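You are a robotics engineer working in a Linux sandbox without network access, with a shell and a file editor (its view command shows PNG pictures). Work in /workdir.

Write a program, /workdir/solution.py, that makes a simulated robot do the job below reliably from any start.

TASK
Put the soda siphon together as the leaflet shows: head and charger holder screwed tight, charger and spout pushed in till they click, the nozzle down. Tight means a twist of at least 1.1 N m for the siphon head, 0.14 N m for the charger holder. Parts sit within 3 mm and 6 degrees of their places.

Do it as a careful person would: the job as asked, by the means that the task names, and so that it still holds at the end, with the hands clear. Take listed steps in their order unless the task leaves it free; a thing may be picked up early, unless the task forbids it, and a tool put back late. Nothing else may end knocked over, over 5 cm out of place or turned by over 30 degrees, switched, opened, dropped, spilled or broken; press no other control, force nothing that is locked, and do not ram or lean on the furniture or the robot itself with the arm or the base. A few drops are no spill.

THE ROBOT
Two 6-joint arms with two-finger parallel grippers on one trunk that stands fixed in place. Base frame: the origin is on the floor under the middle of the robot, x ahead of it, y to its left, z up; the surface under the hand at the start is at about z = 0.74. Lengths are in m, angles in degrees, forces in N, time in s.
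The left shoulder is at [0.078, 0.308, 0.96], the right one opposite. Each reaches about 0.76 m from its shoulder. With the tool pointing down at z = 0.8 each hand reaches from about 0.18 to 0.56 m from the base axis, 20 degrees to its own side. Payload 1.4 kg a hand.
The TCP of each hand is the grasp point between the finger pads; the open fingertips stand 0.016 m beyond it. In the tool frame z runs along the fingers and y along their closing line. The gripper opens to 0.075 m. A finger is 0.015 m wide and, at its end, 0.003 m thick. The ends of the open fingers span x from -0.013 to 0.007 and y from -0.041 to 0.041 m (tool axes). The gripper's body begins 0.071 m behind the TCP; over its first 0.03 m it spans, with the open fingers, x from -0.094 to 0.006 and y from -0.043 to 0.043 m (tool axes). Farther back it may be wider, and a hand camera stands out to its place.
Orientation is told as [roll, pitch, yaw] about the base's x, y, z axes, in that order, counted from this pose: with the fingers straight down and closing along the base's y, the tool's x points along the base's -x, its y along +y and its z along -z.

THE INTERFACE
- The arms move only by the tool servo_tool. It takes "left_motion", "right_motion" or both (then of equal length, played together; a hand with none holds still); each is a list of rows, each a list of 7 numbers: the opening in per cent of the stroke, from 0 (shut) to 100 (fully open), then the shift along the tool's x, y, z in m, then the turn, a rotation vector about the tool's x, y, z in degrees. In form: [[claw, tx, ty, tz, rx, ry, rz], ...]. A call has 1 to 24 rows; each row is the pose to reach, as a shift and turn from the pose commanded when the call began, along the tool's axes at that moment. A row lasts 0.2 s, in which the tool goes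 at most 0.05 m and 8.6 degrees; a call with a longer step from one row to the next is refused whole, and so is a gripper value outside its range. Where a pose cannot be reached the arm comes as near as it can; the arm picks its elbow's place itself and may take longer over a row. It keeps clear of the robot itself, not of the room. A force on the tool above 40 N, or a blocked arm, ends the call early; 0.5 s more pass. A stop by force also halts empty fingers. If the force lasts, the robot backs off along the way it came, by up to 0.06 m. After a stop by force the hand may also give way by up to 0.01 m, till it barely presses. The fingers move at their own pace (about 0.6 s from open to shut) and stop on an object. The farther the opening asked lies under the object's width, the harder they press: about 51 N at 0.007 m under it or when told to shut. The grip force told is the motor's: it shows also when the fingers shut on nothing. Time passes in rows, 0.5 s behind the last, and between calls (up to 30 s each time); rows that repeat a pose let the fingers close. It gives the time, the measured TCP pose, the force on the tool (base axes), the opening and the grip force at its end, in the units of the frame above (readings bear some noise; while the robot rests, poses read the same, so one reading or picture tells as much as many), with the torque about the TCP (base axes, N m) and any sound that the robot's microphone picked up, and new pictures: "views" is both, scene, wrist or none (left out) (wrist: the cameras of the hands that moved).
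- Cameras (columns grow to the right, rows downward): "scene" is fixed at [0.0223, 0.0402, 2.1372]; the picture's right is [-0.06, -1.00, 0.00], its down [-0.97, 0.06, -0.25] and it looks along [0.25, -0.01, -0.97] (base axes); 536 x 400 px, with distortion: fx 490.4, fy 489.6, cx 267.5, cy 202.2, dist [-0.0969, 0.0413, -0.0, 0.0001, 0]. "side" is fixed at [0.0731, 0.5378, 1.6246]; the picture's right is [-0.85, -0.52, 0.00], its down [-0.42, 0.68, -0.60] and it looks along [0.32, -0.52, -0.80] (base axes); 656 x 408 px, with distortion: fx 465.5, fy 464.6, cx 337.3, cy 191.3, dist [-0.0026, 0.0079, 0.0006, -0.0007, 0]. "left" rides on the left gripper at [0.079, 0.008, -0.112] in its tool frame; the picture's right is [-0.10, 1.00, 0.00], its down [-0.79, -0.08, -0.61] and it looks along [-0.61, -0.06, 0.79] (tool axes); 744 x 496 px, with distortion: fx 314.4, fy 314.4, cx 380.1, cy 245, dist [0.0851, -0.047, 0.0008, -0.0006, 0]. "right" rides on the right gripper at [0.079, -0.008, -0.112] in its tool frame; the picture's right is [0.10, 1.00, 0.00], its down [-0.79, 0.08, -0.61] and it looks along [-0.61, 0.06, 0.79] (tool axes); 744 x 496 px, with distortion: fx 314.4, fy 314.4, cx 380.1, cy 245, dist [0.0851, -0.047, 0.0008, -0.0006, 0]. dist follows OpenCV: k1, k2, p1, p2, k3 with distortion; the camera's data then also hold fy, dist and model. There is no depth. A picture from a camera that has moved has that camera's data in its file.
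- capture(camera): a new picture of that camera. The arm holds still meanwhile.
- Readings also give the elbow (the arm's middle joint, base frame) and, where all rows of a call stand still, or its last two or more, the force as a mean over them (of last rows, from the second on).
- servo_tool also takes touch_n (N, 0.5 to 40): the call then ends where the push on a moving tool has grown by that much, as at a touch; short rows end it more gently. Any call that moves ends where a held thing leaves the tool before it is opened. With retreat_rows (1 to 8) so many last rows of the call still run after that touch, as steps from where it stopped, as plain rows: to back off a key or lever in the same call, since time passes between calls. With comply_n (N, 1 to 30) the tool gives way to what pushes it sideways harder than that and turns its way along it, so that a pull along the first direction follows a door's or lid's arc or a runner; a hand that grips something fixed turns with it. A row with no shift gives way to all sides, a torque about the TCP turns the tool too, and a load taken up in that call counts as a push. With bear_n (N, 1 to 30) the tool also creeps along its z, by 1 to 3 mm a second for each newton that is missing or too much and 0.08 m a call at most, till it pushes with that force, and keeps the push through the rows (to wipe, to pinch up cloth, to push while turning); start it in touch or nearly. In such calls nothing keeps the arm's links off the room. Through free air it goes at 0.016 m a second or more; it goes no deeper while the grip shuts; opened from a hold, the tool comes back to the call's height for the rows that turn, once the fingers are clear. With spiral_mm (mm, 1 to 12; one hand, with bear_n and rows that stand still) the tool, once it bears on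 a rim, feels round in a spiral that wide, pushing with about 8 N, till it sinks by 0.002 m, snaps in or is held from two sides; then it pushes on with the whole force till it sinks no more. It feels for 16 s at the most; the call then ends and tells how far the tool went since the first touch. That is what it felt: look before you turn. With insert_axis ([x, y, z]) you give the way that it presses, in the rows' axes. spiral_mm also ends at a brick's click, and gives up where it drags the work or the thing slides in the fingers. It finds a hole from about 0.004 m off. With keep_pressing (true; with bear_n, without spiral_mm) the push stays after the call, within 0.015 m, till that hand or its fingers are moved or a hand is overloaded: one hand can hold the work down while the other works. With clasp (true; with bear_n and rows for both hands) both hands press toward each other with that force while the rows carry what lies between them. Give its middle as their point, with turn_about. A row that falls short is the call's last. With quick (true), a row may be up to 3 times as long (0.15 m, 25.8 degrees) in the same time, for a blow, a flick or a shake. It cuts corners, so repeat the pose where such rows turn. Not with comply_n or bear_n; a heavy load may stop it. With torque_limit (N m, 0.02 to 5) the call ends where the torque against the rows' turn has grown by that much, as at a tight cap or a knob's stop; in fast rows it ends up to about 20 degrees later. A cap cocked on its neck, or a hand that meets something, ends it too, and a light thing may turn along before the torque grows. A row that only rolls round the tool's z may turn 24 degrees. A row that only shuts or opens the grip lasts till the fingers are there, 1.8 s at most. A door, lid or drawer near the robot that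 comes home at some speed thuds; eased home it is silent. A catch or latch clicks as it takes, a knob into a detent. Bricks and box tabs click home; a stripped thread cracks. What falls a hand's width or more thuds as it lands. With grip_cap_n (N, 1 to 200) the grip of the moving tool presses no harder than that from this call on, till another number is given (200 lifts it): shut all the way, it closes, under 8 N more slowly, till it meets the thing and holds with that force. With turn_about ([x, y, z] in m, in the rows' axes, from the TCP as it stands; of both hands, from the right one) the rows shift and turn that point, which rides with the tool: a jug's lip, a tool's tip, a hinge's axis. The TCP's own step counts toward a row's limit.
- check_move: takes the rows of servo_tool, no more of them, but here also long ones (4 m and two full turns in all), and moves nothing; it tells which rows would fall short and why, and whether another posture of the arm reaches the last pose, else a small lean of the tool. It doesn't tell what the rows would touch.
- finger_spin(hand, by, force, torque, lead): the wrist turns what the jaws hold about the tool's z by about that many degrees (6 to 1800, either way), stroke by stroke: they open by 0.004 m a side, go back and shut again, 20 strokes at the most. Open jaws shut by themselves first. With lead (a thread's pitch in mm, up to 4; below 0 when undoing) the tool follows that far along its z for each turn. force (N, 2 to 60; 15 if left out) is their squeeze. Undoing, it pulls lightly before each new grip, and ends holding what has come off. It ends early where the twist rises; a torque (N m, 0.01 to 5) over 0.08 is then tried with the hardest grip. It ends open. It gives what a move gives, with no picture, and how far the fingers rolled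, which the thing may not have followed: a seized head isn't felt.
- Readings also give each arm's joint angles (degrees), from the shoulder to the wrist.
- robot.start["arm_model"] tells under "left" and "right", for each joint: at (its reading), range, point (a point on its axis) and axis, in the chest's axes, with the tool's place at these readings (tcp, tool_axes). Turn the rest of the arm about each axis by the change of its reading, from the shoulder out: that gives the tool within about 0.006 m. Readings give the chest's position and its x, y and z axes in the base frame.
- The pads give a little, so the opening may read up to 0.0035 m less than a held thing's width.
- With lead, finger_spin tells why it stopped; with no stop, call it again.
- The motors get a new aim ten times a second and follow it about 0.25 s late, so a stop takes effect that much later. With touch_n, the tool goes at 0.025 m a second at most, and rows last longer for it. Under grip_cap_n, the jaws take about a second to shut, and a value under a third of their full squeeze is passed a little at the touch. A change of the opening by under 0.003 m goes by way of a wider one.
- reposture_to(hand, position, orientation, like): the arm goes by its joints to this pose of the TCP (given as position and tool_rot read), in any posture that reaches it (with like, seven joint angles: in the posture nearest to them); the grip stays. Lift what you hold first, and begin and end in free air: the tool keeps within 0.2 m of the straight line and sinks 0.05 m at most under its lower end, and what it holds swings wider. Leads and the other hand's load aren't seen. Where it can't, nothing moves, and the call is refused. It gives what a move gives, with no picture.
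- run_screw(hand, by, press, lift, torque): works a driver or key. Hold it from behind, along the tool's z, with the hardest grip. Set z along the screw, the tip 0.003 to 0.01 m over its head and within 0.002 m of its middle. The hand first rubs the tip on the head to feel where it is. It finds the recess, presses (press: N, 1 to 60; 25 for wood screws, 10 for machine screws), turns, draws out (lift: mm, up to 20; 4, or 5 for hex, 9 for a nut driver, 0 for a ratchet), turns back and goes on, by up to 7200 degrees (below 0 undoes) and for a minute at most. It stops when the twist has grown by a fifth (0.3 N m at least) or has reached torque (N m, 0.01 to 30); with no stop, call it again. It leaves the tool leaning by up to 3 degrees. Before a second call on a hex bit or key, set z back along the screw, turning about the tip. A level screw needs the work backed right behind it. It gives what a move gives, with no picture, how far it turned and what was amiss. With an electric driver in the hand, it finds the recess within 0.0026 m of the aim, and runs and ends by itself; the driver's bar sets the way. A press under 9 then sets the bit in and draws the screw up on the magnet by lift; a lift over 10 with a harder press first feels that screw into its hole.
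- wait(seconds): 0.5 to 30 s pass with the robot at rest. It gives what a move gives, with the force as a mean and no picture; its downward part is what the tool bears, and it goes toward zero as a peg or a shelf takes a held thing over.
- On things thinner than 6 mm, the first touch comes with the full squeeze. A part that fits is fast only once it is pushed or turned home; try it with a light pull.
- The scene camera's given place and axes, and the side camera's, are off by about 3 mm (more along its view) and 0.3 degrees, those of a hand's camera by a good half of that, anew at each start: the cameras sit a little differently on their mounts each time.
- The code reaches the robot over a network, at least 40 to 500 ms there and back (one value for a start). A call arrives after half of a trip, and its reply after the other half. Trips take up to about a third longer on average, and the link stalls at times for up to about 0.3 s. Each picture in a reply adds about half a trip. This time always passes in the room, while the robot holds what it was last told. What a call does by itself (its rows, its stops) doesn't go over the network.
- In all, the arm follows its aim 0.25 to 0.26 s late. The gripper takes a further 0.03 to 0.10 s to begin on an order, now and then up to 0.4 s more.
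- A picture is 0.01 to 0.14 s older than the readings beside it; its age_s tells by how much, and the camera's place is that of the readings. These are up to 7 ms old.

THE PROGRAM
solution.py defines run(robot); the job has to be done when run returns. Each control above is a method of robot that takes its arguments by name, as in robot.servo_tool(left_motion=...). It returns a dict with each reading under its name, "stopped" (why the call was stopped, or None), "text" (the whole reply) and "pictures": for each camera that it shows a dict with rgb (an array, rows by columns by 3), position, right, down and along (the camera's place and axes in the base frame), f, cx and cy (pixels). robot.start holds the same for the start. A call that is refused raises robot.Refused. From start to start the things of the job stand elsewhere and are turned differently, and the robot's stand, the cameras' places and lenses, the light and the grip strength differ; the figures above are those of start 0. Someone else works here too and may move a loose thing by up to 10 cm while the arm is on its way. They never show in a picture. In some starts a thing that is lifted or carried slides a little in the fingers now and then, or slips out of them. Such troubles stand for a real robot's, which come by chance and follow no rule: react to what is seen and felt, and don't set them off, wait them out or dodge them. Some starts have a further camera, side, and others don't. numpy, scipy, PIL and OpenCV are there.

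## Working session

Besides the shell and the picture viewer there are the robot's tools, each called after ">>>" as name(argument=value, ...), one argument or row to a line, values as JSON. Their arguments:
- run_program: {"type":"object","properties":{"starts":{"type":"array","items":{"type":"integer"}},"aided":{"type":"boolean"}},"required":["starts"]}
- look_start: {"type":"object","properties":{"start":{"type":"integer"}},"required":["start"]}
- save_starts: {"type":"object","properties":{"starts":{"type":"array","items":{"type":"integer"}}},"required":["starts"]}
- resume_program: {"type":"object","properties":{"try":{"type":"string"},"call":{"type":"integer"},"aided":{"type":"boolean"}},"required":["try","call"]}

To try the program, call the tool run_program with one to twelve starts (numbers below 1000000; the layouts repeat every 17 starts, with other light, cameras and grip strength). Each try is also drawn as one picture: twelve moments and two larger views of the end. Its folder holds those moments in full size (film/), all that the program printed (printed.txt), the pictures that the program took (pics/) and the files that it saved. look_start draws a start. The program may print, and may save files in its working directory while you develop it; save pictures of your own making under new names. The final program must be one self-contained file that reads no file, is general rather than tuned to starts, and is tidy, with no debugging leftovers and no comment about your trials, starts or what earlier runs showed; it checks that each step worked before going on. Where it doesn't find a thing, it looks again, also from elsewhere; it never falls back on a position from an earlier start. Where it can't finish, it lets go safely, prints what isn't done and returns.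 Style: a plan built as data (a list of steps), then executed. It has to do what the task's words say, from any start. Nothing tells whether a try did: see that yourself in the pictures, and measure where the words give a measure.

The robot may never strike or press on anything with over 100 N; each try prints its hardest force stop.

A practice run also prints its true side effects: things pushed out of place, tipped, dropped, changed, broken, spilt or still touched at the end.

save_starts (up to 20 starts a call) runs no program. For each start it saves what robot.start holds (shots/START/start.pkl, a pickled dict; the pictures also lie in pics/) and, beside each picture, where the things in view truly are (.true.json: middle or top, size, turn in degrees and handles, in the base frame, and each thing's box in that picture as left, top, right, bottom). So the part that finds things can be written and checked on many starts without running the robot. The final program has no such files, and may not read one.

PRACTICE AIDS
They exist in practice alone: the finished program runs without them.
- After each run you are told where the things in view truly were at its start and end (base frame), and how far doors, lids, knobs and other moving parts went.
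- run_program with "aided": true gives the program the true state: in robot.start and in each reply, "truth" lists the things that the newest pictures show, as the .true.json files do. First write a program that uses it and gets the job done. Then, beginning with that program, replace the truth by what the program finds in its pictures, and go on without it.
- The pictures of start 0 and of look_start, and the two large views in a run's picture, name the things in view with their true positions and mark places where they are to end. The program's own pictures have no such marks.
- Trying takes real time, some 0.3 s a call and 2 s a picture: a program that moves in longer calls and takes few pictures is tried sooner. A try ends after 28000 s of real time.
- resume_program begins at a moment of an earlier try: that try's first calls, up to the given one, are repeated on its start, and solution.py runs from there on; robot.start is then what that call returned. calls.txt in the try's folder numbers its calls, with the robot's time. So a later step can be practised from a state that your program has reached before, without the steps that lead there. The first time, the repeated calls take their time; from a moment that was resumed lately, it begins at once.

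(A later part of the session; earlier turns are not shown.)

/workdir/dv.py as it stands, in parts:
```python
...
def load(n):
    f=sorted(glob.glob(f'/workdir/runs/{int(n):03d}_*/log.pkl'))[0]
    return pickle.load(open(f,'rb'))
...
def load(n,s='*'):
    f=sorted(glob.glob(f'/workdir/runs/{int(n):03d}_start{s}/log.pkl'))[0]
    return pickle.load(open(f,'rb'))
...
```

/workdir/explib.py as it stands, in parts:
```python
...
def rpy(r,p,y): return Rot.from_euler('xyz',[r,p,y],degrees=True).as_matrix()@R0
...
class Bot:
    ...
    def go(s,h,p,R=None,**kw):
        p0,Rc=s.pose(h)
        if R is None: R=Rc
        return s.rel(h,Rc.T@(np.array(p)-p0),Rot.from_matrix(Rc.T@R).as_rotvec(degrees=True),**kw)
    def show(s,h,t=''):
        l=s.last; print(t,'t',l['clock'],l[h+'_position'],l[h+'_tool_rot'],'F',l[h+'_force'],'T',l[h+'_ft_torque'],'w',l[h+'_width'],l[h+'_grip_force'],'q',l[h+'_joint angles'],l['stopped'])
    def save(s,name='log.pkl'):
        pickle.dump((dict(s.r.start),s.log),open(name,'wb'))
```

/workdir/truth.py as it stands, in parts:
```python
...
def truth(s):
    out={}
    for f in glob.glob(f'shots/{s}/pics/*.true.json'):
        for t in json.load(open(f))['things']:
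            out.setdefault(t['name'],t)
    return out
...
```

```bash
cd /workdir; cat vt.py; cat dv.py; cat truth.py; cat ba.py | head -120; cat an11.py
```

```text
import numpy as np,cv2,pickle,json
exec(open('/workdir/src/a_geom.py').read()); exec(open('/workdir/src/b_shapes.py').read())
from dv import *
NAMES={'siphon foot':'foot','siphon bottle':'bottle','neck sleeve':'sleeve','riser tube':'tube','head gasket':'gasket','siphon head':'head','siphon spout':'spout','soda charger':'charger','charger holder':'holder','drying block':'block'}
def campose(c): return pose(c['position'],orthonormal(np.c_[c['right'],c['down'],c['along']]))
def tposes(things):
    out={}
    for t in things:
        n=NAMES.get(t['name'])
        if n and t['tilt']==0 and n not in('head',): out[n]=pose([*t['centre'][:2],0.74],turn(Z,t['yaw']))
    return out
def castall(scene,eye,rays):
    d=np.full(len(rays),np.inf); s=np.zeros(len(rays),int)
    for sh,T in scene:
        dd,ss=sh.cast(T,eye,rays); m=dd<d; d[m]=dd[m]; s[m]=ss[m]
    return d,s
def contour(shape,T,C,lens,scene,px=2.5):
    eye=C[:3,3]; dist=norm(apply(T,shape.centre)-eye); mpp=dist/lens.f[0]
    P,t=shape.edges(apply(inverse(T),eye),px*mpp)
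    W=apply(T,P); tw=t@T[:3,:3].T
    Ci=inverse(C); uv=lens.pixels(apply(Ci,W)); ok=lens.inside(uv,4)
    P,W,tw,uv=P[ok],W[ok],tw[ok],uv[ok]
    if not len(P): return None
    r=np.linalg.norm(W-eye,axis=1); ray=(W-eye)/r[:,None]; cr=np.cross(ray,tw); m=unit(cr)
    da,sa=castall(scene,eye,unit(W+m*0.2*mpp-eye)); db,sb=castall(scene,eye,unit(W-m*0.2*mpp-eye))
    ok=(np.maximum(da,db)>r-0.001)&(sa!=sb)&(np.linalg.norm(cr,axis=1)>0.1)
    tt=unit(lens.pixels(apply(Ci,W+tw*1e-4))-uv); n=np.c_[-tt[:,1],tt[:,0]]
    n*=np.sign(np.sum(n*(lens.pixels(apply(Ci,W+m*1e-4))-uv),1))[:,None]
    return dict(P=P[ok],uv=uv[ok],n=n[ok],a=sa[ok],b=sb[ok])
def overlay(rgb,pts,centre,half,s=5,gamma=0.7,cols=None):
    x0,y0=int(centre[0]-half),int(centre[1]-half)
    M=np.array([[s,0,-x0*s+(s-1)/2],[0,s,-y0*s+(s-1)/2]],float)
    im=cv2.warpAffine((255*(rgb/255.)**gamma).astype(np.uint8),M,(int(2*half*s),)*2,flags=cv2.INTER_CUBIC)
    for k,uv in enumerate(pts):
        for u in uv@M[:,:2].T+M[:,2]: cv2.circle(im,(int(round(u[0])),int(round(u[1]))),1,[(0,255,0),(255,0,255),(0,255,255),(255,255,0)][k%4],-1)
    return np.ascontiguousarray(im[::-1,::-1])
from explib import rpy
def bil(im,uv):
    uv=uv.astype(np.float32); sh=uv.shape[:-1]; u=uv.reshape(-1,uv.shape[-2],2)
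    return cv2.remap(im,u[...,0],u[...,1],cv2.INTER_LINEAR,borderMode=cv2.BORDER_REPLICATE).reshape(*sh,-1)
def respmaps(rgb):
    f=cv2.GaussianBlur(np.sqrt(rgb.astype(np.float32)+8),(0,0),0.8)
    gx=cv2.Sobel(f,cv2.CV_32F,1,0)/8; gy=cv2.Sobel(f,cv2.CV_32F,0,1)/8
    xx=(gx*gx).sum(2);yy=(gy*gy).sum(2);xy=(gx*gy).sum(2)
    mag=np.sqrt(xx+yy)+1e-6; sat=mag/(mag+0.4); c=(xx-yy)/mag**2; s=2*xy/mag**2
    return [cv2.dilate((sat*(c*np.cos(2*a)+s*np.sin(2*a))).astype(np.float32),np.ones((2,2))) for a in np.arange(8)*np.pi/8]
def shiftscore(maps,ct,R):
    S=np.zeros((2*R+1,)*2,np.float32); b=np.round(np.arctan2(ct['n'][:,1],ct['n'][:,0])/(np.pi/8)).astype(int)%8
    M=[np.pad(m,R+1) for m in maps]
    for (u,v),k in zip(np.round(ct['uv']+0.5).astype(int),b): S+=M[k][v+1:v+2*R+2,u+1:u+2*R+2]
    return S/len(b)
def search(img,ct,L):
    s=np.arange(-L-1,L+1.01,0.5); n=ct['n']; t=np.c_[-n[:,1],n[:,0]]
    pr=sum(bil(img,ct['uv'][:,None]+s[None,:,None]*n[:,None]+k*t[:,None]) for k in(-1,0,1))/3
    g=np.linalg.norm(pr[:,3:]-pr[:,:-3],axis=2); sm=(s[3:]+s[:-3])/2
    pk=(g[:,1:-1]>=g[:,2:])&(g[:,1:-1]>g[:,:-2])
    sc=np.where(pk,g[:,1:-1]*np.exp(-0.5*(sm[1:-1]/(0.8*L))**2),0); i=sc.argmax(1)+1; r=np.arange(len(i))
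    a,b,c=g[r,i-1],g[r,i],g[r,i+1]; d=sm[i]+0.5*0.5*(a-c)/np.minimum(a-2*b+c,-1e-6)
    return d,np.where(sc.max(1)>0,b/(b+15),0)
def pixjac(L,C,W,n):
    """d(n.uv)/dW"""
    Ci=inverse(C); u=L.pixels(apply(Ci,W))
    return np.stack([np.sum(n*(L.pixels(apply(Ci,W+1e-5*e))-u),1)/1e-5 for e in np.eye(3)],1)
MOUNT={}
def handpose(c,h,C):
    m=pose([79.1e-3,-8e-3 if h=='right' else 8e-3,-0.112],orthonormal(np.array([[0.0979,0.9952,0],[-0.7871,0.0772,-0.6119],[-0.609,0.0601,0.7909]]).T*([[1,1,1]]*3 if h=='right' else [[-1,1,1],[1,-1,-1],[1,1,1]])))
    return C@inverse(m)
def fitcam(c,h,width,TP,C,Ls=(4,3,2,1.5),coarse=25):
    L=Lens(c); img=c['rgb'].astype(np.float32); hs=hand_shape(h,width)
    def cts(C):
        scene=[(SHAPES[n],T) for n,T in TP.items() if n in SHAPES]+[(hs,handpose(c,h,C))]
        out={}
        for n,T in TP.items():
            if n not in SHAPES: continue
            ct=contour(SHAPES[n],T,C,L,scene)
            if ct:
                ok=(ct['a']!=1)&(ct['b']!=1); ct={k:v[ok] for k,v in ct.items()}
                if ok.sum()>10: out[n]=ct
        return out
    def solve(C,rows,sig):
        Jm=np.vstack([r[0] for r in rows]); d=np.concatenate([r[1] for r in rows]); w0=np.concatenate([r[2] for r in rows]); x=np.zeros(6)
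        for k in range(8):
            e=d-Jm@x; w=w0/(1+(e/sig)**2); H=Jm.T@(w[:,None]*Jm)+np.diag([1e4]*3+[4e2]*3); x=np.linalg.solve(H,Jm.T@(w*d))
        return nudged(C,x),e,w0,H
    def row(C,n,P,nn):
        W=apply(TP[n],P); g=pixjac(L,C,W,nn); return -np.c_[g,np.cross(W-C[:3,3],g)]
    if coarse:
        maps=respmaps(c['rgb'])
        for R in (coarse,8):
            CT=cts(C)
            if not CT: return None
            SS={n:shiftscore(maps,ct,R) for n,ct in CT.items()}
            if R==coarse:
                S=sum(cv2.dilate(s,np.ones((7,7)))*min(len(CT[n]['n']),80) for n,s in SS.items()); S=cv2.GaussianBlur(S,(0,0),1.5); v,u=np.unravel_index(S.argmax(),S.shape)
                yy,xx=np.mgrid[:2*R+1,:2*R+1]; SS={n:s-0.3*(np.hypot(xx-u,yy-v)>12) for n,s in SS.items()}
            rows=[]
            for n,s in SS.items():
                v,u=np.unravel_index(s.argmax(),s.shape); ct=CT[n]
                rows.append((row(C,n,ct['P'],ct['n']),ct['n']@[u-R,v-R],np.full(len(ct['n']),max(s.max(),0)**2)))
            C=solve(C,rows,2)[0]
    for l in Ls:
        CT=cts(C); rows=[]
        if not CT: return None
        for n,ct in CT.items():
            d,w=search(img,ct,l); ct['d']=d; ct['w']=w; rows.append((row(C,n,ct['P'],ct['n']),d,w))
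        C,e,w,H=solve(C,rows,l/3)
    return C,CT,(w*(np.abs(e)<0.7)).sum()/len(w),H
import pickle,glob,numpy as np,cv2
def load(n):
    f=sorted(glob.glob(f'/workdir/runs/{int(n):03d}_*/log.pkl'))[0]
    return pickle.load(open(f,'rb'))
def pics(n,cams=('left','right')):
    st,log=load(n); out=[]
    for name,tag,kw,o in log:
        for c,p in o.get('pictures',{}).items():
            if c in cams: out.append((c,p,o,tag))
    return out
def sheet(ims,cols,name):
    ims=list(ims); H=max(i.shape[0] for i in ims); W=max(i.shape[1] for i in ims)
    ims=[np.pad(i,((0,H-i.shape[0]),(0,W-i.shape[1]),(0,0))) for i in ims]
    while len(ims)%cols: ims.append(np.zeros_like(ims[0]))
    cv2.imwrite(name,np.vstack([np.hstack(ims[i:i+cols]) for i in range(0,len(ims),cols)])[...,::-1])
def crop(im,cx,cy,w,h,s=2,flip=True):
    x=int(np.clip(cx-w/2,0,im.shape[1]-w)); y=int(np.clip(cy-h/2,0,im.shape[0]-h))
    c=cv2.resize(im[y:y+h,x:x+w],None,fx=s,fy=s,interpolation=cv2.INTER_CUBIC)
    return np.ascontiguousarray(c[::-1,::-1]) if flip else c
def load(n,s='*'):
    f=sorted(glob.glob(f'/workdir/runs/{int(n):03d}_start{s}/log.pkl'))[0]
    return pickle.load(open(f,'rb'))
def grid(im,x0,y0,w,h,s,step=20,gamma=0.6):
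    c=cv2.resize((255*(im[y0:y0+h,x0:x0+w]/255.)**gamma).astype(np.uint8),None,fx=s,fy=s,interpolation=cv2.INTER_CUBIC)
    for x in range((x0+step-1)//step*step,x0+w,step):
        for y in range((y0+step-1)//step*step,y0+h,step):
            cv2.circle(c,(int((x-x0+.5)*s),int((y-y0+.5)*s)),1,(255,0,0),-1)
        cv2.putText(c,str(x),(int((x-x0+.5)*s)-12,10),0,0.38,(0,0,255),1)
    for y in range((y0+step-1)//step*step,y0+h,step): cv2.putText(c,str(y),(0,int((y-y0+.5)*s)+4),0,0.38,(0,0,255),1)
    return c
import json,glob,pickle,numpy as np
def truth(s):
    out={}
    for f in glob.glob(f'shots/{s}/pics/*.true.json'):
        for t in json.load(open(f))['things']:
            out.setdefault(t['name'],t)
    return out
if __name__=='__main__':
  import sys
  for s in range(17):
    d=pickle.load(open(f'shots/{s}/start.pkl','rb'))
    t=truth(s)
    print('==',s,'L',d['left_position'],'R',d['right_position'],'chest',d['chest position'],'scene',d['pictures']['scene']['position'],d['pictures']['scene']['f'],'side' in d['pictures'], d['pictures']['right']['f'],d['pictures']['right']['rgb'].shape)
    for n in ['siphon foot','siphon bottle','neck sleeve','riser tube','head gasket','siphon head','siphon spout','soda charger','charger holder','drying block']:
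        if n in t: print('   ',n.ljust(15),t[n]['centre'],t[n]['yaw'],t[n]['tilt'],t[n]['size'],t[n]['foot_top_z'])
import os; os.environ['OMP_NUM_THREADS']='1'; os.environ['OPENBLAS_NUM_THREADS']='1'
from vt import *
import scipy.sparse as sp, scipy.sparse.linalg as spl, sys
np.set_printoptions(precision=1,suppress=True,linewidth=200)
def locate(shape,P):
    """for points on the shape: (solid, vertex, s, radial dir)"""
    best=np.full(len(P),9.); out=[None]*len(P)
    for k,so in enumerate(shape.solids):
        if not isinstance(so,Lathe): continue
        q=P-so.origin; z=q@so.axis; rad=q-z[:,None]*so.axis; r=np.linalg.norm(rad,axis=1); e=unit(rad)
        for j in range(len(so.rz)-1):
            a,b=so.rz[j],so.rz[j+1]; s=np.clip((np.c_[r,z]-a)@(b-a)/((b-a)@(b-a)),0,1); d=np.linalg.norm(np.c_[r,z]-a-s[:,None]*(b-a),axis=1)
            for i in np.where(d<best-1e-7)[0]: best[i]=d[i]; out[i]=(k,j,s[i],e[i])
    return out
def run(DB,TPS,names,Ls=(3,2,1.5),free=None,sigshape=1e-3):
    T0={s:{n:T.copy() for n,T in TP.items()} for s,TP in TPS.items()}
    for l in Ls:
        idx={}
        def ix(k,n=1):
            if k not in idx: idx[k]=(sum(v[1] for v in idx.values()),n)
            return idx[k][0]
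        R=[];Cc=[];V=[];D=[];Wt=[];nr=0;tags=[]
        def add(cols,vals):
            R.append(np.repeat(np.arange(nr,nr+len(vals)),vals.shape[1])); Cc.append(np.broadcast_to(cols,vals.shape).ravel()); V.append(vals.ravel())
        for di,d in enumerate(DB):
            c=d['c'];h=d['h'];C=d['C'];L=Lens(c);img=c['rgb'].astype(np.float32);TP=TPS[d['s']]
            scene=[(SHAPES[n],T) for n,T in TP.items()]+[(hand_shape(h,d['o'][h+'_width']),handpose(c,h,C))]
            for n in names:
                if n not in TP: continue
                T=TP[n]; ct=contour(SHAPES[n],T,C,L,scene)
                if not ct: continue
                ok=(ct['a']!=1)&(ct['b']!=1); ct={k:v[ok] for k,v in ct.items()}
                if ok.sum()<10: continue
                dd,w=search(img,ct,l); W=apply(T,ct['P']); g=pixjac(L,C,W,ct['n'])
                add(ix(('c',di),6)+np.arange(6),-np.c_[g,np.cross(W-C[:3,3],g)])
                add(ix(('p',d['s'],n),6)+np.arange(6),np.c_[g,np.cross(W-T[:3,3],g)])
                if n!='block':
                    gl=g@T[:3,:3]; lo=locate(SHAPES[n],ct['P']); cols=[];vals=[]
                    for (k,j,s,e),gg in zip(lo,gl):
                        so=SHAPES[n].solids[k]; b=ix(('s',n,k),2*len(so.rz))+2*j; gr=gg@e; gz=gg@so.axis
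                        b2=ix(('o',n,k),3)
                        cols.append([b,b+1,b+2,b+3,b2,b2+1,b2+2]); vals.append([(1-s)*gr,(1-s)*gz,s*gr,s*gz,*gg])
                    add(np.array(cols),np.array(vals))
                D.append(dd);Wt.append(w);nr+=len(dd); tags+=[(di,n)]*len(dd)
        N=sum(v[1] for v in idx.values()); Jm=sp.csr_matrix((np.concatenate(V),(np.concatenate(R),np.concatenate(Cc))),shape=(nr,N)); D=np.concatenate(D);Wt=np.concatenate(Wt)
        Pi=np.zeros((N,N)); b0=np.zeros(N)
        for k,(a,n) in idx.items():
            if k[0]=='c': w=np.array([1/0.02]*3+[1/0.1]*3)**2
            if k[0]=='p':
                w=np.array([1/1e-4,1/1e-4,1/1e-6,1e5,1e5,1/0.003 if k[2]=='block' else 1e5])**2
                if k[2] in('tube','spout','head'): w=np.array([1/3e-3,1/3e-3,1/1e-6 if k[2]=='head' else 1e3,*([1e5,1e5] if k[2]=='head' else [30,30]),30])**2
                else: b0[a:a+6]=w*twist_to(TPS[k[1]][k[2]],T0[k[1]][k[2]])
            if k[0]=='o': w=np.full(3,(1e6 if k[2]==0 else 1e3)**2)
            if k[0]=='s':
                rz=SHAPES[k[1]].solids[k[2]].rz; w=np.full(n,(3/sigshape)**2); w[0::2][rz[:,0]==0]=1e14; w[1::2][rz[:,1]==0]=1e14
                for j in range(len(rz)-1):
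                    for c in(0,1):
                        if abs(rz[j,c]-rz[j+1,c])<3e-5:
                            i1,i2=a+2*j+c,a+2*j+2+c; Pi[[i1,i2],[i1,i2]]+=1e14; Pi[[i1,i2],[i2,i1]]-=1e14
            Pi[a+np.arange(n),a+np.arange(n)]+=w
        x=np.zeros(N)
        for it in range(6):
            e=D-Jm@x; w=Wt/(1+(e/(l/3))**2); H=(Jm.T@sp.diags(w)@Jm).toarray()+Pi; x=np.linalg.solve(H,Jm.T@(w*D)+b0)
        for k,(a,n) in idx.items():
            if k[0]=='c': DB[k[1]]['C']=nudged(DB[k[1]]['C'],x[a:a+6]); DB[k[1]]['H']=H[a:a+6,a:a+6]
            if k[0]=='p': TPS[k[1]][k[2]]=nudged(TPS[k[1]][k[2]],x[a:a+6])
            if k[0]=='s': SHAPES[k[1]].solids[k[2]].rz+=x[a:a+n].reshape(-1,2)
            if k[0]=='o': SHAPES[k[1]].solids[k[2]].origin+=x[a:a+n]
        good=Wt*(np.abs(e)<0.7); dis=np.array([t[0] for t in tags]); ns=np.array([t[1] for t in tags])
        for di,d in enumerate(DB): d['q']=good[dis==di].mean() if (dis==di).any() else 0
        print('L',l,'good',good.mean().round(3),{n:good[ns==n].mean().round(2).item() for n in names})
    for n in names:
        for so in SHAPES[n].solids:
            if isinstance(so,Lathe): print(n,so.origin*1000,[(round(r*1000,1),round(z*1000,1)) for r,z in so.rz.tolist()])
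def show(DB,TPS,sel,name='v/a.png',cols=4,size=400):
    ims=[]
    for run,s,i,n in sel:
        d=[d for d in DB if (d['run'],d['s'],d['i'])==(run,s,i)][0]; c=d['c'];L=Lens(c);C=d['C'];TP=TPS[s];h=d['h']
        scene=[(SHAPES[m],T) for m,T in TP.items()]+[(hand_shape(h,d['o'][h+'_width']),handpose(c,h,C))]
        ct=contour(SHAPES[n],TP[n],C,L,scene,px=3); uv=ct['uv']; half=np.ptp(uv,axis=0).max()/2+8
        ims.append(overlay(c['rgb'],[uv],(uv.min(0)+uv.max(0))/2,half,size/2/half))
    sheet(ims,cols,name)
if __name__=='__main__':
    DB=[d for d in pickle.load(open('db.pkl','rb')) if d['q']>0.42 and d['s']==0]
    TPS={s:tposes(load(4,s)[0]['truth']) for s in(0,)}
    run(DB,TPS,list(TPS[0]),Ls=(4,3,2,1.5))
    pickle.dump((DB,TPS),open('db2.pkl','wb'))
    print([(d['run'],d['i']) for d in DB if d['run']!=4])
    I3=[d['i'] for d in DB if d['run']==3]; I5=[d['i'] for d in DB if d['run']==5 and d['tag']=='side']
    show(DB,TPS,[(5,0,I5[0],'bottle'),(3,0,19,'bottle'),(5,0,I5[-3],'sleeve'),(3,0,21,'gasket'),(5,0,I5[-2],'charger'),(5,0,I5[-1],'holder'),(3,0,14,'foot'),(3,0,8,'block')],size=480)
from an10 import *
np.set_printoptions(precision=2,suppress=True,linewidth=200)
DS=[data(s,h) for s in(0,15) for h in('right','left')]
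G={g:[k for k in DS[0][0][2] if k.rstrip('0123456789')==g] for g in {k.rstrip('0123456789') for k in DS[0][0][2]}}
SG=dict(off=.04,wpos=.008,tpos=.004,trot=.01,base=.015,back=.003,grav=.06,gain=.01,lin=.01,rlin=.02,wrot=.02,prot=.02,ppos=.005,offrot=.03,offpos=.01)
def rfit(D,gs):
    keys=[k for g in gs for k in G[g]]; s=np.array([SG[g] for g in gs for k in G[g]])
    As=np.array([W@np.array([B[k] for k in keys]).T for e,W,B,d in D])*s; bs=np.array([W@e for e,W,B,d in D]); w=np.ones(len(D))
    for it in range(12):
        H=np.einsum('n,nij,nik->jk',w,As,As)+np.eye(len(s)); x=np.linalg.solve(H,np.einsum('n,nij,ni->j',w,As,bs))
        c=((As@x-bs)**2).mean(1); w=1/(1+c/np.median(c)/2)/max(np.median(c),1)*1.5
    r=np.array([e-np.array([B[k] for k in keys]).T@(x*s) for e,W,B,d in D])
    ev=len(D)*6*np.log(np.median(c))/2+np.linalg.slogdet(H)[1]/2+x@x/2
    return ev,np.median(c),dict(zip(keys,x*s)),r
gs=[]
for it in range(8):
    sc={g:sum(rfit(D,gs+[g])[0] for D in DS) for g in G if g not in gs}
    g=min(sc,key=sc.get); gs.append(g); print('+',g,[(k,int(v)) for k,v in sorted(sc.items(),key=lambda t:t[1])[:5]],[round(rfit(D,gs)[1],1).item() for D in DS])
for gs in (['off','wpos','tpos','trot','base','back','grav'],):
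  for D in DS:
    ev,c,x,r=rfit(D,gs); print(len(D),c.round(2),1.48*np.median(np.abs(r[:,:3]),0)*1000,np.degrees(1.48*np.median(np.abs(r[:,3:]),0)))
    print('  '+' '.join(f"{g}{np.array([x[k] for k in G[g]])*(1000 if 'pos' in g else 57.3)}" for g in gs))
```

View /workdir/start0/pics/000_side.png

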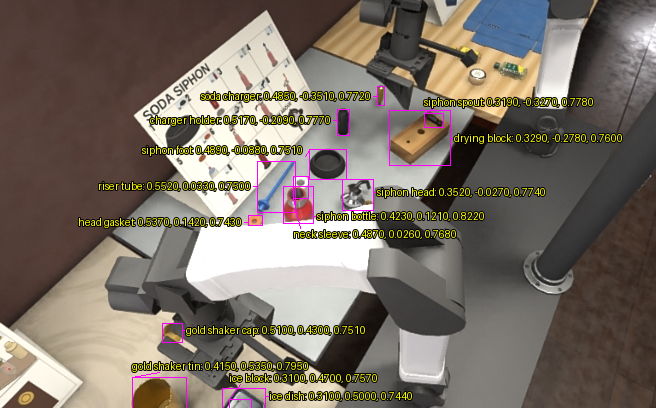

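View /workdir/start0/pics/000_right.png

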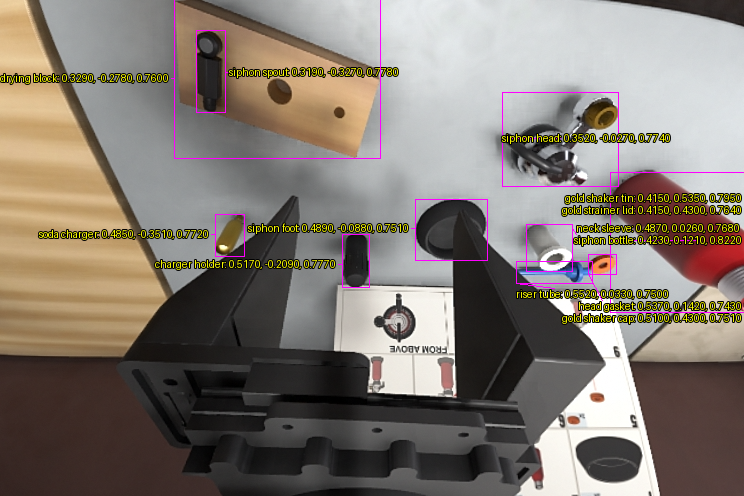

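```bash
cd /workdir; cat > an13.py <<'E'
from truth import *
N=['siphon foot','siphon bottle','neck sleeve','riser tube','head gasket','siphon head','siphon spout','soda charger','charger holder']
print('   ',' '.join(n.split()[-1].ljust(9) for n in N))
for s in range(17):
    t=truth(s); lf=[v for k,v in t.items() if 'leaflet' in k and abs(v['centre'][1])<0.4]
    print(str(s).ljust(3),' '.join((f"{t[n]['centre'][0]*100:3.0f},{t[n]['centre'][1]*100:3.0f}" if n in t else '-').ljust(9) for n in N),t.get('riser tube',{}).get('yaw'),t.get('siphon head',{}).get('yaw'),[(l['centre'],l['yaw']) for l in lf])
print(truth(0)['siphon head'],truth(0).keys())
d=pickle.load(open('shots/0/start.pkl','rb')); print(d['arm_model']['right']); print([k for k in d])
E
python3 an13.py; cat main_a.py | head -40
```

```text
    foot      bottle    sleeve    tube      gasket    head      spout     charger   holder   
0    49, -9    42, 12    49,  3    55,  3    54, 14    35, -3    32,-33    48,-35    52,-21   -172.0 160.0 []
1    40,  6    34, 20    32, -5    37,-16    36, 32    47,-16    35,-23    38, -5    49,-28   62.0 173.0 [([0.644, 0.03, 0.873], -90.0)]
2    39,  5    31, -6    28,-14    26,-26    33, 19    58,-43    45,-26    43,-10    36,-34   -25.0 -59.0 [([0.639, -0.12, 0.873], -91.0)]
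3    41, -3    27,  3    37, 11    22,-10    34, 20    35,-27    24,-32    44,-34    44,-14   -41.0 -84.0 [([0.594, -0.07, 0.873], -90.0)]
4    36, -2    48, 12    26, -6    51,-47    28, 13    46,-20    35,-30    35,-11    23,-27   -177.0 -73.0 [([0.644, -0.12, 0.873], -90.0)]
5    41,  3    53, 12    36,-15    27,-19    29, 15    28, -2    34,-32    31,-14    26,-38   -162.0 13.0 []
6    46,  3    42, 17    28, 14    28, -6    48, 33    34,-35    43,-19    49,-27    50,-12   32.0 -166.0 [([0.64, 0.007, 0.873], -89.0)]
7    49, 24    42, 11    24, 14    28, -6    25,  3    39, -1    34,-27    42,-14    25,-19   -145.0 91.0 [([0.644, -0.02, 0.873], -90.0)]
8    46,-15    50, 15    41,  2    30,-10    37,  9    44,-29    32,-38    48,-41    32,-21   74.0 72.0 [([0.644, -0.12, 0.873], -90.0)]
9    35, -9    43, 23    36,  6    47,  7    45,  1    50,-13    39,-32    49,-41    33,-42   96.0 -139.0 []
10   36,  8    49, 14    40, 19    50,  4    44, 30    47,-12    36,-19    44,-29    53,-21   -43.0 -6.0 [([0.641, 0.037, 0.873], -90.0)]
11   22,-10    21, 13    32, -7    43,-11    34, 18    42,-34    22,-31    33,-37    26,-46   -30.0 25.0 [([0.594, -0.12, 0.873], -90.0)]
12   37,  6    32, 28    42, 17    22,-17    21, 27    40,-14    28,-18    25,  1    30,-31   12.0 59.0 [([0.594, 0.03, 0.873], -90.0)]
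13   27, -5    33, 10    25,  9    42, -1    43,-11    42,-40    33,-28    20,-30    18,-24   7.0 -160.0 [([0.586, -0.058, 0.873], -93.0)]
14   41,  5    49, 18    31, -2    52, -2    41, 25    47,-22    34,-27    46,-41    39,-34   -19.0 -165.0 [([0.695, -0.094, 0.873], -90.0)]
15   40, 11    28,  8    20,  6    36, -4    21, 17    44,-22    29,-22    25,-28    24, -1   71.0 170.0 [([0.583, 0.104, 0.873], -90.0)]
16   34, 19    39,-17    39, -8    49,  0    33, -7    46,-32    36,-36    30,-16    56,-34   6.0 -115.0 [([0.644, -0.07, 0.873], -90.0)]
{'name': 'siphon head', 'centre': [0.352, -0.027, 0.774], 'size': [0.091, 0.076, 0.069], 'yaw': 160.0, 'tilt': 0, 'foot_top_z': [0.74, 0.809], 'box': [342, 179, 373, 210]} dict_keys(['siphon foot', 'siphon bottle', 'neck sleeve', 'riser tube', 'head gasket', 'siphon head', 'siphon spout', 'soda charger', 'charger holder', 'ice block', 'drying block', 'ice dish', 'gold strainer lid', 'gold shaker tin', 'gold shaker cap'])
{'at': [16.12, 13.44, 0.0, 94.86, 71.73, 89.4, 15.78], 'range': [[-148.0, 173.0], [-88.0, 118.0], [0.0, 0.0], [2.0, 175.0], [-88.0, 88.0], [2.0, 178.0], [-118.0, 118.0]], 'point': [[0.06, -0.3, -0.0409], [0.0792, -0.2944, 0.0], [0.0792, -0.2944, 0.0], [0.1382, -0.2774, 0.2568], [0.3797, -0.2076, 0.2368], [0.4176, -0.1966, 0.1628], [0.3796, -0.2073, 0.1275]], 'axis': [[0.0, 0.0, 1.0], [-0.2776, 0.9607, 0.0], [0.0, 0.0, 0.0], [-0.2776, 0.9607, 0.0], [-0.2776, 0.9607, 0.0], [-0.9607, -0.2776, 0.0006], [-0.0035, 0.0099, -0.9999]], 'slides': [False, False, False, False, False, False, False], 'tcp': [0.3351, -0.2062, -0.0033], 'tool_axes': [[-1.0, -0.006, 0.0035], [-0.0059, 0.9999, 0.0099], [-0.0035, 0.0099, -0.9999]]}
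['stopped', 'text', 'clock', 'left_position', 'left_tool_rot', 'left_force', 'left_ft_torque', 'left_width', 'left_grip_force', 'left_joint angles', 'left_elbow', 'right_position', 'right_tool_rot', 'right_force', 'right_ft_torque', 'right_width', 'right_grip_force', 'right_joint angles', 'right_elbow', 'chest position', 'chest axes', 'pictures', 'arm_model']
def camgo(b,h,target,dist,yaw,pitch,roll=0,ang=16,**kw):
    R=rpy(roll,pitch,0); R=Rot.from_euler('z',yaw,degrees=True).as_matrix()@R
    d=R@np.array([-np.sin(np.radians(ang)),0,np.cos(np.radians(ang))])
    cam=np.array(target)-d*dist
    p=cam-R@np.array([0.079,0,-0.112])
    b.go(h,p,R,hold=2,**kw); b.show(h)
def run(robot):
    b=Bot(robot)
    T={t['name']:np.array(t['centre']) for t in robot.start['truth']}
    b.go('left',[0.3,0.45,0.98],rpy(0,0,0))
    b.go('right',[0.33,-0.12,0.86],rpy(0,30,0))
    for c in [100,75,50,25,0,100]:
        b.rel('right',[0,0,0],claw=c,hold=4,views='wrist',tag='open')
    b.go('right',[0.33,-0.1,0.98],rpy(0,0,0))
    b.go('left',[0.30,0.22,0.98],rpy(0,30,0))
    for c in [100,75,50,25,0,100]:
        b.rel('left',[0,0,0],claw=c,hold=4,views='wrist',tag='open')
    b.go('left',[0.30,0.13,1.02],rpy(0,-60,-80),hold=2,views='wrist',tag='hand')
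    b.go('right',[0.33,-0.05,0.93],rpy(0,0,0),hold=2); b.call('capture',camera='left',tag='hand')
    b.go('right',[0.33,-0.05,0.93],rpy(0,0,45),hold=2); b.call('capture',camera='left',tag='hand')
    b.go('right',[0.33,-0.05,0.93],rpy(0,0,-45),hold=2); b.call('capture',camera='left',tag='hand')
    b.go('right',[0.33,-0.05,0.93],rpy(0,0,0),hold=2,claw=0); b.call('capture',camera='left',tag='hand')
    b.go('right',[0.33,-0.3,0.98],rpy(0,0,0),claw=100)
    h='left'
    b.go(h,[0.30,0.25,0.98],rpy(0,-30,-50))
    camgo(b,h,T['siphon bottle']+[0,0,0.03],0.2,-45,-50,views='wrist',tag='side')
    b.go(h,[0.30,0.15,1.0],rpy(0,-30,-80))
    camgo(b,h,T['siphon head'],0.19,-100,-42,views='wrist',tag='side')
    camgo(b,h,T['siphon head'],0.19,-70,-42,views='wrist',tag='side')
    b.go(h,[0.30,0.0,1.0],rpy(0,-30,-60))
    b.go(h,[0.3,0.45,0.98],rpy(0,0,0))
    h='right'
    b.go(h,[0.45,-0.1,0.95],rpy(0,-30,45))
    camgo(b,h,T['neck sleeve'],0.16,50,-40,views='wrist',tag='side')
    camgo(b,h,T['riser tube']+[0,0.03,0],0.17,45,-20,views='wrist',tag='side')
    b.go(h,[0.45,-0.1,0.95],rpy(0,-30,45))
    camgo(b,h,T['soda charger'],0.17,0,-42,views='wrist',tag='side')
    camgo(b,h,T['charger holder'],0.18,15,-42,views='wrist',tag='side')
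    b.go(h,[0.45,-0.1,0.95],rpy(0,-30,45))
    b.save()
```

```bash
cd /workdir; cat > main_b.py <<'E'
def run(robot):
    b=Bot(robot)
    for h,sg in (('right',-1),('left',1)):
        for x,y,z,tilt,yaw in [(0.25,0.32,0.99,0,0),(0.38,0.33,0.99,12,0),(0.38,0.17,0.99,15,30),(0.26,0.13,0.99,0,10),(0.27,0.30,0.99,0,0)]:
            R=Rot.from_euler('z',-sg*yaw,degrees=True).as_matrix()@rpy(0,-tilt,0)
            b.go(h,[x,sg*y,z],R,hold=2,views='wrist' if x!=0.27 else 'none',tag='survey'); b.show(h)
    b.save()
E
cat explib.py main_b.py > solution.py
```

```text
(no output)
```

>>> run_program(
  starts=[1,2,3,4,5,6,7,8,9,10,11,12],
  aided=true,
)

```text
start 1: the program ran to its end; ended at 25 s after 10 calls; force stops 0; side effects: none; picture: runs/006_start1/film.png
truly, at the start (base frame, m): siphon foot middle [0.402, 0.065, 0.751], turned -123.0 degrees; siphon bottle middle [0.341, 0.203, 0.822], turned 44.0 degrees; neck sleeve middle [0.324, -0.047, 0.768], turned 25.0 degrees; riser tube middle [0.366, -0.161, 0.827], turned 62.0 degrees; head gasket middle [0.364, 0.323, 0.743], turned 93.0 degrees; siphon head middle [0.469, -0.163, 0.774], turned 173.0 degrees; siphon spout middle [0.353, -0.231, 0.778], turned -92.0 degrees; soda charger middle [0.375, -0.046, 0.772], turned -41.0 degrees; charger holder middle [0.489, -0.279, 0.777], turned -12.0 degrees; drying block middle [0.353, -0.181, 0.76], turned -92.0 degrees; leaflet middle [0.644, 0.03, 0.873], turned -90.0 degrees; garnish tin middle [0.245, -0.49, 0.752], turned -90.0 degrees
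truly, at the end (base frame, m): siphon foot middle [0.402, 0.065, 0.751], turned -123.0 degrees; siphon bottle middle [0.341, 0.203, 0.822], turned 44.0 degrees; neck sleeve middle [0.324, -0.047, 0.768], turned 25.0 degrees; riser tube middle [0.366, -0.161, 0.827], turned 62.0 degrees; head gasket middle [0.364, 0.323, 0.743], turned 93.0 degrees; siphon head middle [0.469, -0.163, 0.774], turned 173.0 degrees; siphon spout middle [0.353, -0.231, 0.778], turned -92.0 degrees; soda charger middle [0.375, -0.046, 0.772], turned -41.0 degrees; charger holder middle [0.489, -0.279, 0.777], turned -12.0 degrees; drying block middle [0.353, -0.181, 0.76], turned -92.0 degrees; garnish tin middle [0.245, -0.49, 0.752], turned -90.0 degrees; gold strainer lid middle [0.365, 0.53, 0.764], turned -90.0 degrees; syrup flask middle [0.315, -0.576, 0.751], turned -93.0 degrees; gin flask middle [0.175, -0.574, 0.751], turned -86.0 degrees; gold shaker cap middle [0.46, 0.53, 0.751], turned -90.0 degrees; gold shaker tin middle [0.365, 0.635, 0.795], turned -90.0 degrees
truly, parts that move: blue pizza box inner wall turns from 90 (shut) to 0 (open) degrees: 0 at the start, 0 to 0 on the way, 0 at the end
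 t 2.4 [0.2559, -0.3202, 0.9892] [-0.5, -0.5, -0.4] F [4.4, 0.4, 2.5] T [-0.05, -0.02, -0.05] w 0.075 0.0 q [-4.6, -7.3, 0.0, 109.2, 77.5, 90.5, -4.2] None
 t 4.7 [0.3677, -0.3258, 0.9895] [0.2, -10.5, 0.2] F [-4.6, 2.2, -3.5] T [-0.05, 0.05, 0.0] w 0.075 0.0 q [-4.7, 7.9, 0.0, 93.1, 68.5, 88.9, -4.9] None
 t 7.3 [0.3811, -0.1769, 0.9894] [-0.2, -15.4, 29.6] F [-2.6, -1.9, -0.4] T [-0.04, 0.05, -0.01] w 0.075 0.0 q [21.1, 11.2, 0.0, 89.4, 64.2, 88.0, -8.2] None
 t 9.6 [0.268, -0.1256, 0.9908] [0.4, -0.5, 11.1] F [3.9, 2.7, 1.0] T [0.03, -0.01, 0.04] w 0.075 0.1 q [36.0, 7.8, 0.0, 93.6, 77.9, 89.9, 24.9] None
 t 12.2 [0.2694, -0.3025, 0.991] [-0.5, -0.1, -1.1] F [4.9, 0.5, 2.8] T [-0.05, 0.0, -0.09] w 0.075 0.0 q [-0.4, -4.2, 0.0, 106.1, 77.9, 90.5, 0.6] None
 t 14.7 [0.2565, 0.3192, 0.9905] [-0.3, -0.5, 0.4] F [3.3, 0.2, 2.4] T [0.0, -0.05, 0.07] w 0.075 0.1 q [-4.9, -7.1, 0.0, 108.9, 77.8, 89.7, -4.5] None
 t 17.1 [0.3662, 0.3305, 0.9889] [0.6, -10.5, 0.1] F [-3.9, -0.5, -2.1] T [-0.01, 0.09, 0.05] w 0.075 0.1 q [-5.1, 7.6, 0.0, 93.6, 68.3, 89.7, -5.0] None
 t 19.6 [0.3791, 0.1738, 0.9925] [0.5, -15.1, -30.1] F [-5.9, 2.1, -2.3] T [0.06, 0.05, 0.02] w 0.075 0.0 q [21.8, 11.3, 0.0, 88.6, 65.2, 88.4, -8.0] None
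 t 21.9 [0.2716, 0.125, 0.9857] [-0.8, -0.8, -11.0] F [4.7, -2.7, 2.2] T [-0.1, -0.02, -0.07] w 0.075 0.1 q [35.5, 8.1, 0.0, 94.4, 76.4, 89.6, 24.6] None
 t 24.7 [0.2685, 0.2996, 0.9917] [0.0, -0.1, 0.8] F [4.0, -0.6, 1.7] T [-0.03, -0.04, 0.03] w 0.075 0.2 q [-0.1, -4.3, 0.0, 106.1, 78.2, 90.0, 0.7] None

start 2: the program ran to its end; ended at 24 s after 10 calls; force stops 0; side effects: none; picture: runs/006_start2/film.png
truly, at the start (base frame, m): siphon foot middle [0.394, 0.05, 0.751], turned 170.0 degrees; siphon bottle middle [0.31, -0.058, 0.822], turned -79.0 degrees; neck sleeve middle [0.278, -0.142, 0.768], turned 81.0 degrees; riser tube middle [0.257, -0.264, 0.75], turned -25.0 degrees; head gasket middle [0.334, 0.186, 0.743], turned 144.0 degrees; siphon head middle [0.577, -0.432, 0.774], turned -59.0 degrees; siphon spout middle [0.447, -0.257, 0.778], turned -60.0 degrees; soda charger middle [0.433, -0.103, 0.772], turned -167.0 degrees; charger holder middle [0.365, -0.344, 0.777], turned -28.0 degrees; drying block middle [0.42, -0.215, 0.76], turned -60.0 degrees; leaflet middle [0.639, -0.12, 0.873], turned -91.0 degrees; gold strainer lid middle [0.365, 0.38, 0.764], turned -90.0 degrees; ice block middle [0.26, 0.42, 0.757], turned -96.0 degrees; gold shaker cap middle [0.46, 0.38, 0.751], turned -90.0 degrees
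truly, at the end (base frame, m): siphon foot middle [0.394, 0.05, 0.751], turned 170.0 degrees; siphon bottle middle [0.31, -0.058, 0.822], turned -79.0 degrees; neck sleeve middle [0.278, -0.142, 0.768], turned 81.0 degrees; riser tube middle [0.257, -0.264, 0.75], turned -25.0 degrees; head gasket middle [0.334, 0.186, 0.743], turned 144.0 degrees; siphon head middle [0.577, -0.432, 0.774], turned -59.0 degrees; siphon spout middle [0.447, -0.257, 0.778], turned -60.0 degrees; soda charger middle [0.433, -0.103, 0.772], turned -167.0 degrees; charger holder middle [0.365, -0.344, 0.777], turned -28.0 degrees; gold strainer lid middle [0.365, 0.38, 0.764], turned -90.0 degrees; ice block middle [0.26, 0.42, 0.757], turned -96.0 degrees; gold shaker tin middle [0.365, 0.485, 0.795], turned -90.0 degrees; ice dish middle [0.26, 0.45, 0.744], turned -90.0 degrees; drying block middle [0.42, -0.215, 0.76], turned -60.0 degrees; ice block middle [0.26, 0.48, 0.757], turned -82.0 degrees; gold shaker cap middle [0.46, 0.38, 0.751], turned -90.0 degrees
 t 2.0 [0.2556, -0.3207, 0.9894] [0.2, -0.6, -0.5] F [3.4, -0.1, 2.3] T [0.02, -0.04, -0.08] w 0.0752 0.0 q [-5.2, -7.5, 0.0, 109.3, 77.5, 89.8, -4.7] None
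 t 4.2 [0.3683, -0.3294, 0.9887] [-0.4, -10.4, -0.1] F [-5.4, 0.5, -2.6] T [-0.05, 0.01, -0.04] w 0.0752 0.1 q [-5.0, 8.1, 0.0, 93.0, 68.4, 89.5, -4.8] None
 t 6.8 [0.3763, -0.1752, 0.9918] [-0.5, -15.3, 30.0] F [-6.1, -2.6, -2.7] T [-0.01, 0.02, -0.05] w 0.0752 0.1 q [21.8, 10.3, 0.0, 89.9, 64.6, 88.4, -7.9] None
 t 9.1 [0.2709, -0.12, 0.9858] [0.7, -0.7, 11.3] F [4.9, 2.4, 1.3] T [0.02, -0.04, 0.04] w 0.0752 0.1 q [36.4, 8.8, 0.0, 93.6, 76.7, 89.7, 25.1] None
 t 11.8 [0.2692, -0.3053, 0.9932] [-0.4, -0.3, -0.8] F [4.7, -0.2, 2.0] T [0.01, -0.07, -0.07] w 0.0752 0.1 q [-1.1, -4.4, 0.0, 105.8, 78.3, 90.4, -0.3] None
 t 14.7 [0.2549, 0.3226, 0.9895] [0.6, -0.5, 0.6] F [4.3, 0.1, 1.8] T [0.03, -0.04, 0.09] w 0.0752 0.1 q [-5.2, -7.5, 0.0, 109.3, 77.7, 90.5, -4.5] None
 t 16.9 [0.3672, 0.3277, 0.9896] [-0.3, -10.8, 0.2] F [-4.8, 0.0, -2.5] T [0.01, 0.09, 0.1] w 0.0752 0.1 q [-5.2, 7.6, 0.0, 93.4, 68.3, 88.7, -4.9] None
 t 19.4 [0.3786, 0.1724, 0.9914] [-0.1, -15.1, -29.9] F [-5.8, 2.4, -3.1] T [0.01, 0.04, 0.1] w 0.0752 0.1 q [21.8, 11.3, 0.0, 88.8, 65.0, 87.8, -7.8] None
 t 21.7 [0.2692, 0.1262, 0.9875] [-0.4, -0.7, -11.4] F [4.4, -2.4, 0.8] T [-0.07, -0.03, -0.06] w 0.0752 0.1 q [35.8, 7.8, 0.0, 94.4, 77.0, 89.9, 24.4] None
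 t 24.1 [0.2703, 0.301, 0.9918] [0.6, -0.4, 1.3] F [5.4, 0.4, 1.6] T [0.01, -0.05, 0.11] w 0.0752 0.1 q [-0.1, -4.2, 0.0, 106.0, 77.9, 90.6, 1.2] None

start 3: the program ran to its end; ended at 22 s after 10 calls; force stops 0; side effects: none; picture: runs/006_start3/film.png
truly, at the start (base frame, m): siphon foot middle [0.407, -0.029, 0.751], turned 5.0 degrees; siphon bottle middle [0.268, 0.033, 0.822], turned 55.0 degrees; neck sleeve middle [0.371, 0.107, 0.768], turned 118.0 degrees; riser tube middle [0.223, -0.098, 0.75], turned -41.0 degrees; head gasket middle [0.342, 0.198, 0.743], turned 116.0 degrees; siphon head middle [0.353, -0.268, 0.774], turned -84.0 degrees; siphon spout middle [0.238, -0.321, 0.778], turned -83.0 degrees; soda charger middle [0.441, -0.341, 0.772], turned 72.0 degrees; charger holder middle [0.441, -0.143, 0.777], turned -25.0 degrees; drying block middle [0.23, -0.272, 0.76], turned -83.0 degrees; leaflet middle [0.594, -0.07, 0.873], turned -90.0 degrees; gold strainer lid middle [0.315, 0.43, 0.764], turned -90.0 degrees
truly, at the end (base frame, m): siphon foot middle [0.407, -0.029, 0.751], turned 5.0 degrees; siphon bottle middle [0.268, 0.033, 0.822], turned 55.0 degrees; neck sleeve middle [0.371, 0.107, 0.768], turned 118.0 degrees; riser tube middle [0.223, -0.098, 0.75], turned -41.0 degrees; head gasket middle [0.342, 0.198, 0.743], turned 116.0 degrees; siphon head middle [0.353, -0.268, 0.774], turned -84.0 degrees; siphon spout middle [0.238, -0.321, 0.778], turned -83.0 degrees; soda charger middle [0.441, -0.341, 0.772], turned 72.0 degrees; charger holder middle [0.441, -0.143, 0.777], turned -25.0 degrees; drying block middle [0.23, -0.272, 0.76], turned -83.0 degrees; gold strainer lid middle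 [0.315, 0.43, 0.764], turned -90.0 degrees; ice block middle [0.21, 0.47, 0.757], turned -96.0 degrees; gold shaker cap middle [0.41, 0.43, 0.751], turned -90.0 degrees; gold shaker tin middle [0.315, 0.535, 0.795], turned -90.0 degrees; ice dish middle [0.21, 0.5, 0.744], turned -90.0 degrees; garnish tin middle [0.195, -0.59, 0.752], turned -90.0 degrees
 t 2.6 [0.2504, -0.3188, 0.9909] [0.2, 0.7, -0.5] F [3.9, 0.1, 2.3] T [0.05, 0.04, -0.07] w 0.0752 0.1 q [-4.7, -7.4, 0.0, 109.1, 78.9, 89.9, -4.2] None
 t 4.6 [0.3729, -0.3285, 0.9902] [-0.7, -11.8, 0.1] F [-6.6, 2.5, -2.0] T [-0.04, 0.09, -0.03] w 0.0752 0.0 q [-4.7, 7.8, 0.0, 93.0, 67.3, 89.7, -4.7] None
 t 6.8 [0.3785, -0.1758, 0.9918] [-0.1, -15.3, 29.7] F [-6.2, -1.9, -2.2] T [-0.03, 0.02, -0.1] w 0.0752 0.1 q [21.4, 10.8, 0.0, 89.4, 64.7, 88.0, -8.0] None
 t 8.8 [0.2705, -0.1255, 0.9862] [0.5, -0.6, 11.4] F [5.6, 2.5, 2.1] T [0.06, -0.01, 0.04] w 0.0752 0.0 q [35.7, 8.1, 0.0, 94.3, 76.7, 89.8, 24.3] None
 t 11.1 [0.2694, -0.3008, 0.993] [-0.2, -0.3, -0.9] F [4.5, -0.2, 0.7] T [0.0, -0.03, -0.06] w 0.0752 0.0 q [-0.2, -4.3, 0.0, 105.7, 78.3, 90.2, 0.7] None
 t 13.8 [0.255, 0.3201, 0.9898] [0.6, 0.1, 0.4] F [4.8, -0.2, 1.6] T [0.04, 0.04, 0.06] w 0.0751 0.0 q [-4.4, -7.0, 0.0, 109.0, 78.1, 90.7, -4.0] None
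 t 15.7 [0.3672, 0.3269, 0.9911] [-0.3, -11.2, 0.0] F [-5.9, -1.9, -3.4] T [0.01, 0.02, 0.05] w 0.0751 0.1 q [-5.0, 7.2, 0.0, 93.6, 68.1, 88.7, -4.9] None
 t 17.9 [0.3811, 0.175, 0.991] [0.0, -15.2, -29.7] F [-4.8, 2.7, -2.1] T [0.05, 0.09, 0.09] w 0.0751 0.0 q [21.2, 11.5, 0.0, 88.8, 64.7, 87.8, -8.2] None
 t 20.0 [0.2713, 0.1262, 0.9856] [-0.4, -0.6, -11.3] F [5.2, -2.5, 2.1] T [-0.03, -0.06, -0.06] w 0.0751 0.1 q [35.6, 8.2, 0.0, 94.4, 76.7, 89.9, 24.3] None
 t 22.2 [0.2671, 0.3025, 0.9936] [0.5, -0.6, 1.0] F [3.9, -1.1, 2.0] T [0.0, -0.04, 0.07] w 0.0751 0.1 q [-0.3, -5.1, 0.0, 106.3, 78.2, 90.5, 0.7] None

start 4: the program ran to its end; ended at 22 s after 10 calls; force stops 0; side effects: none; picture: runs/006_start4/film.png
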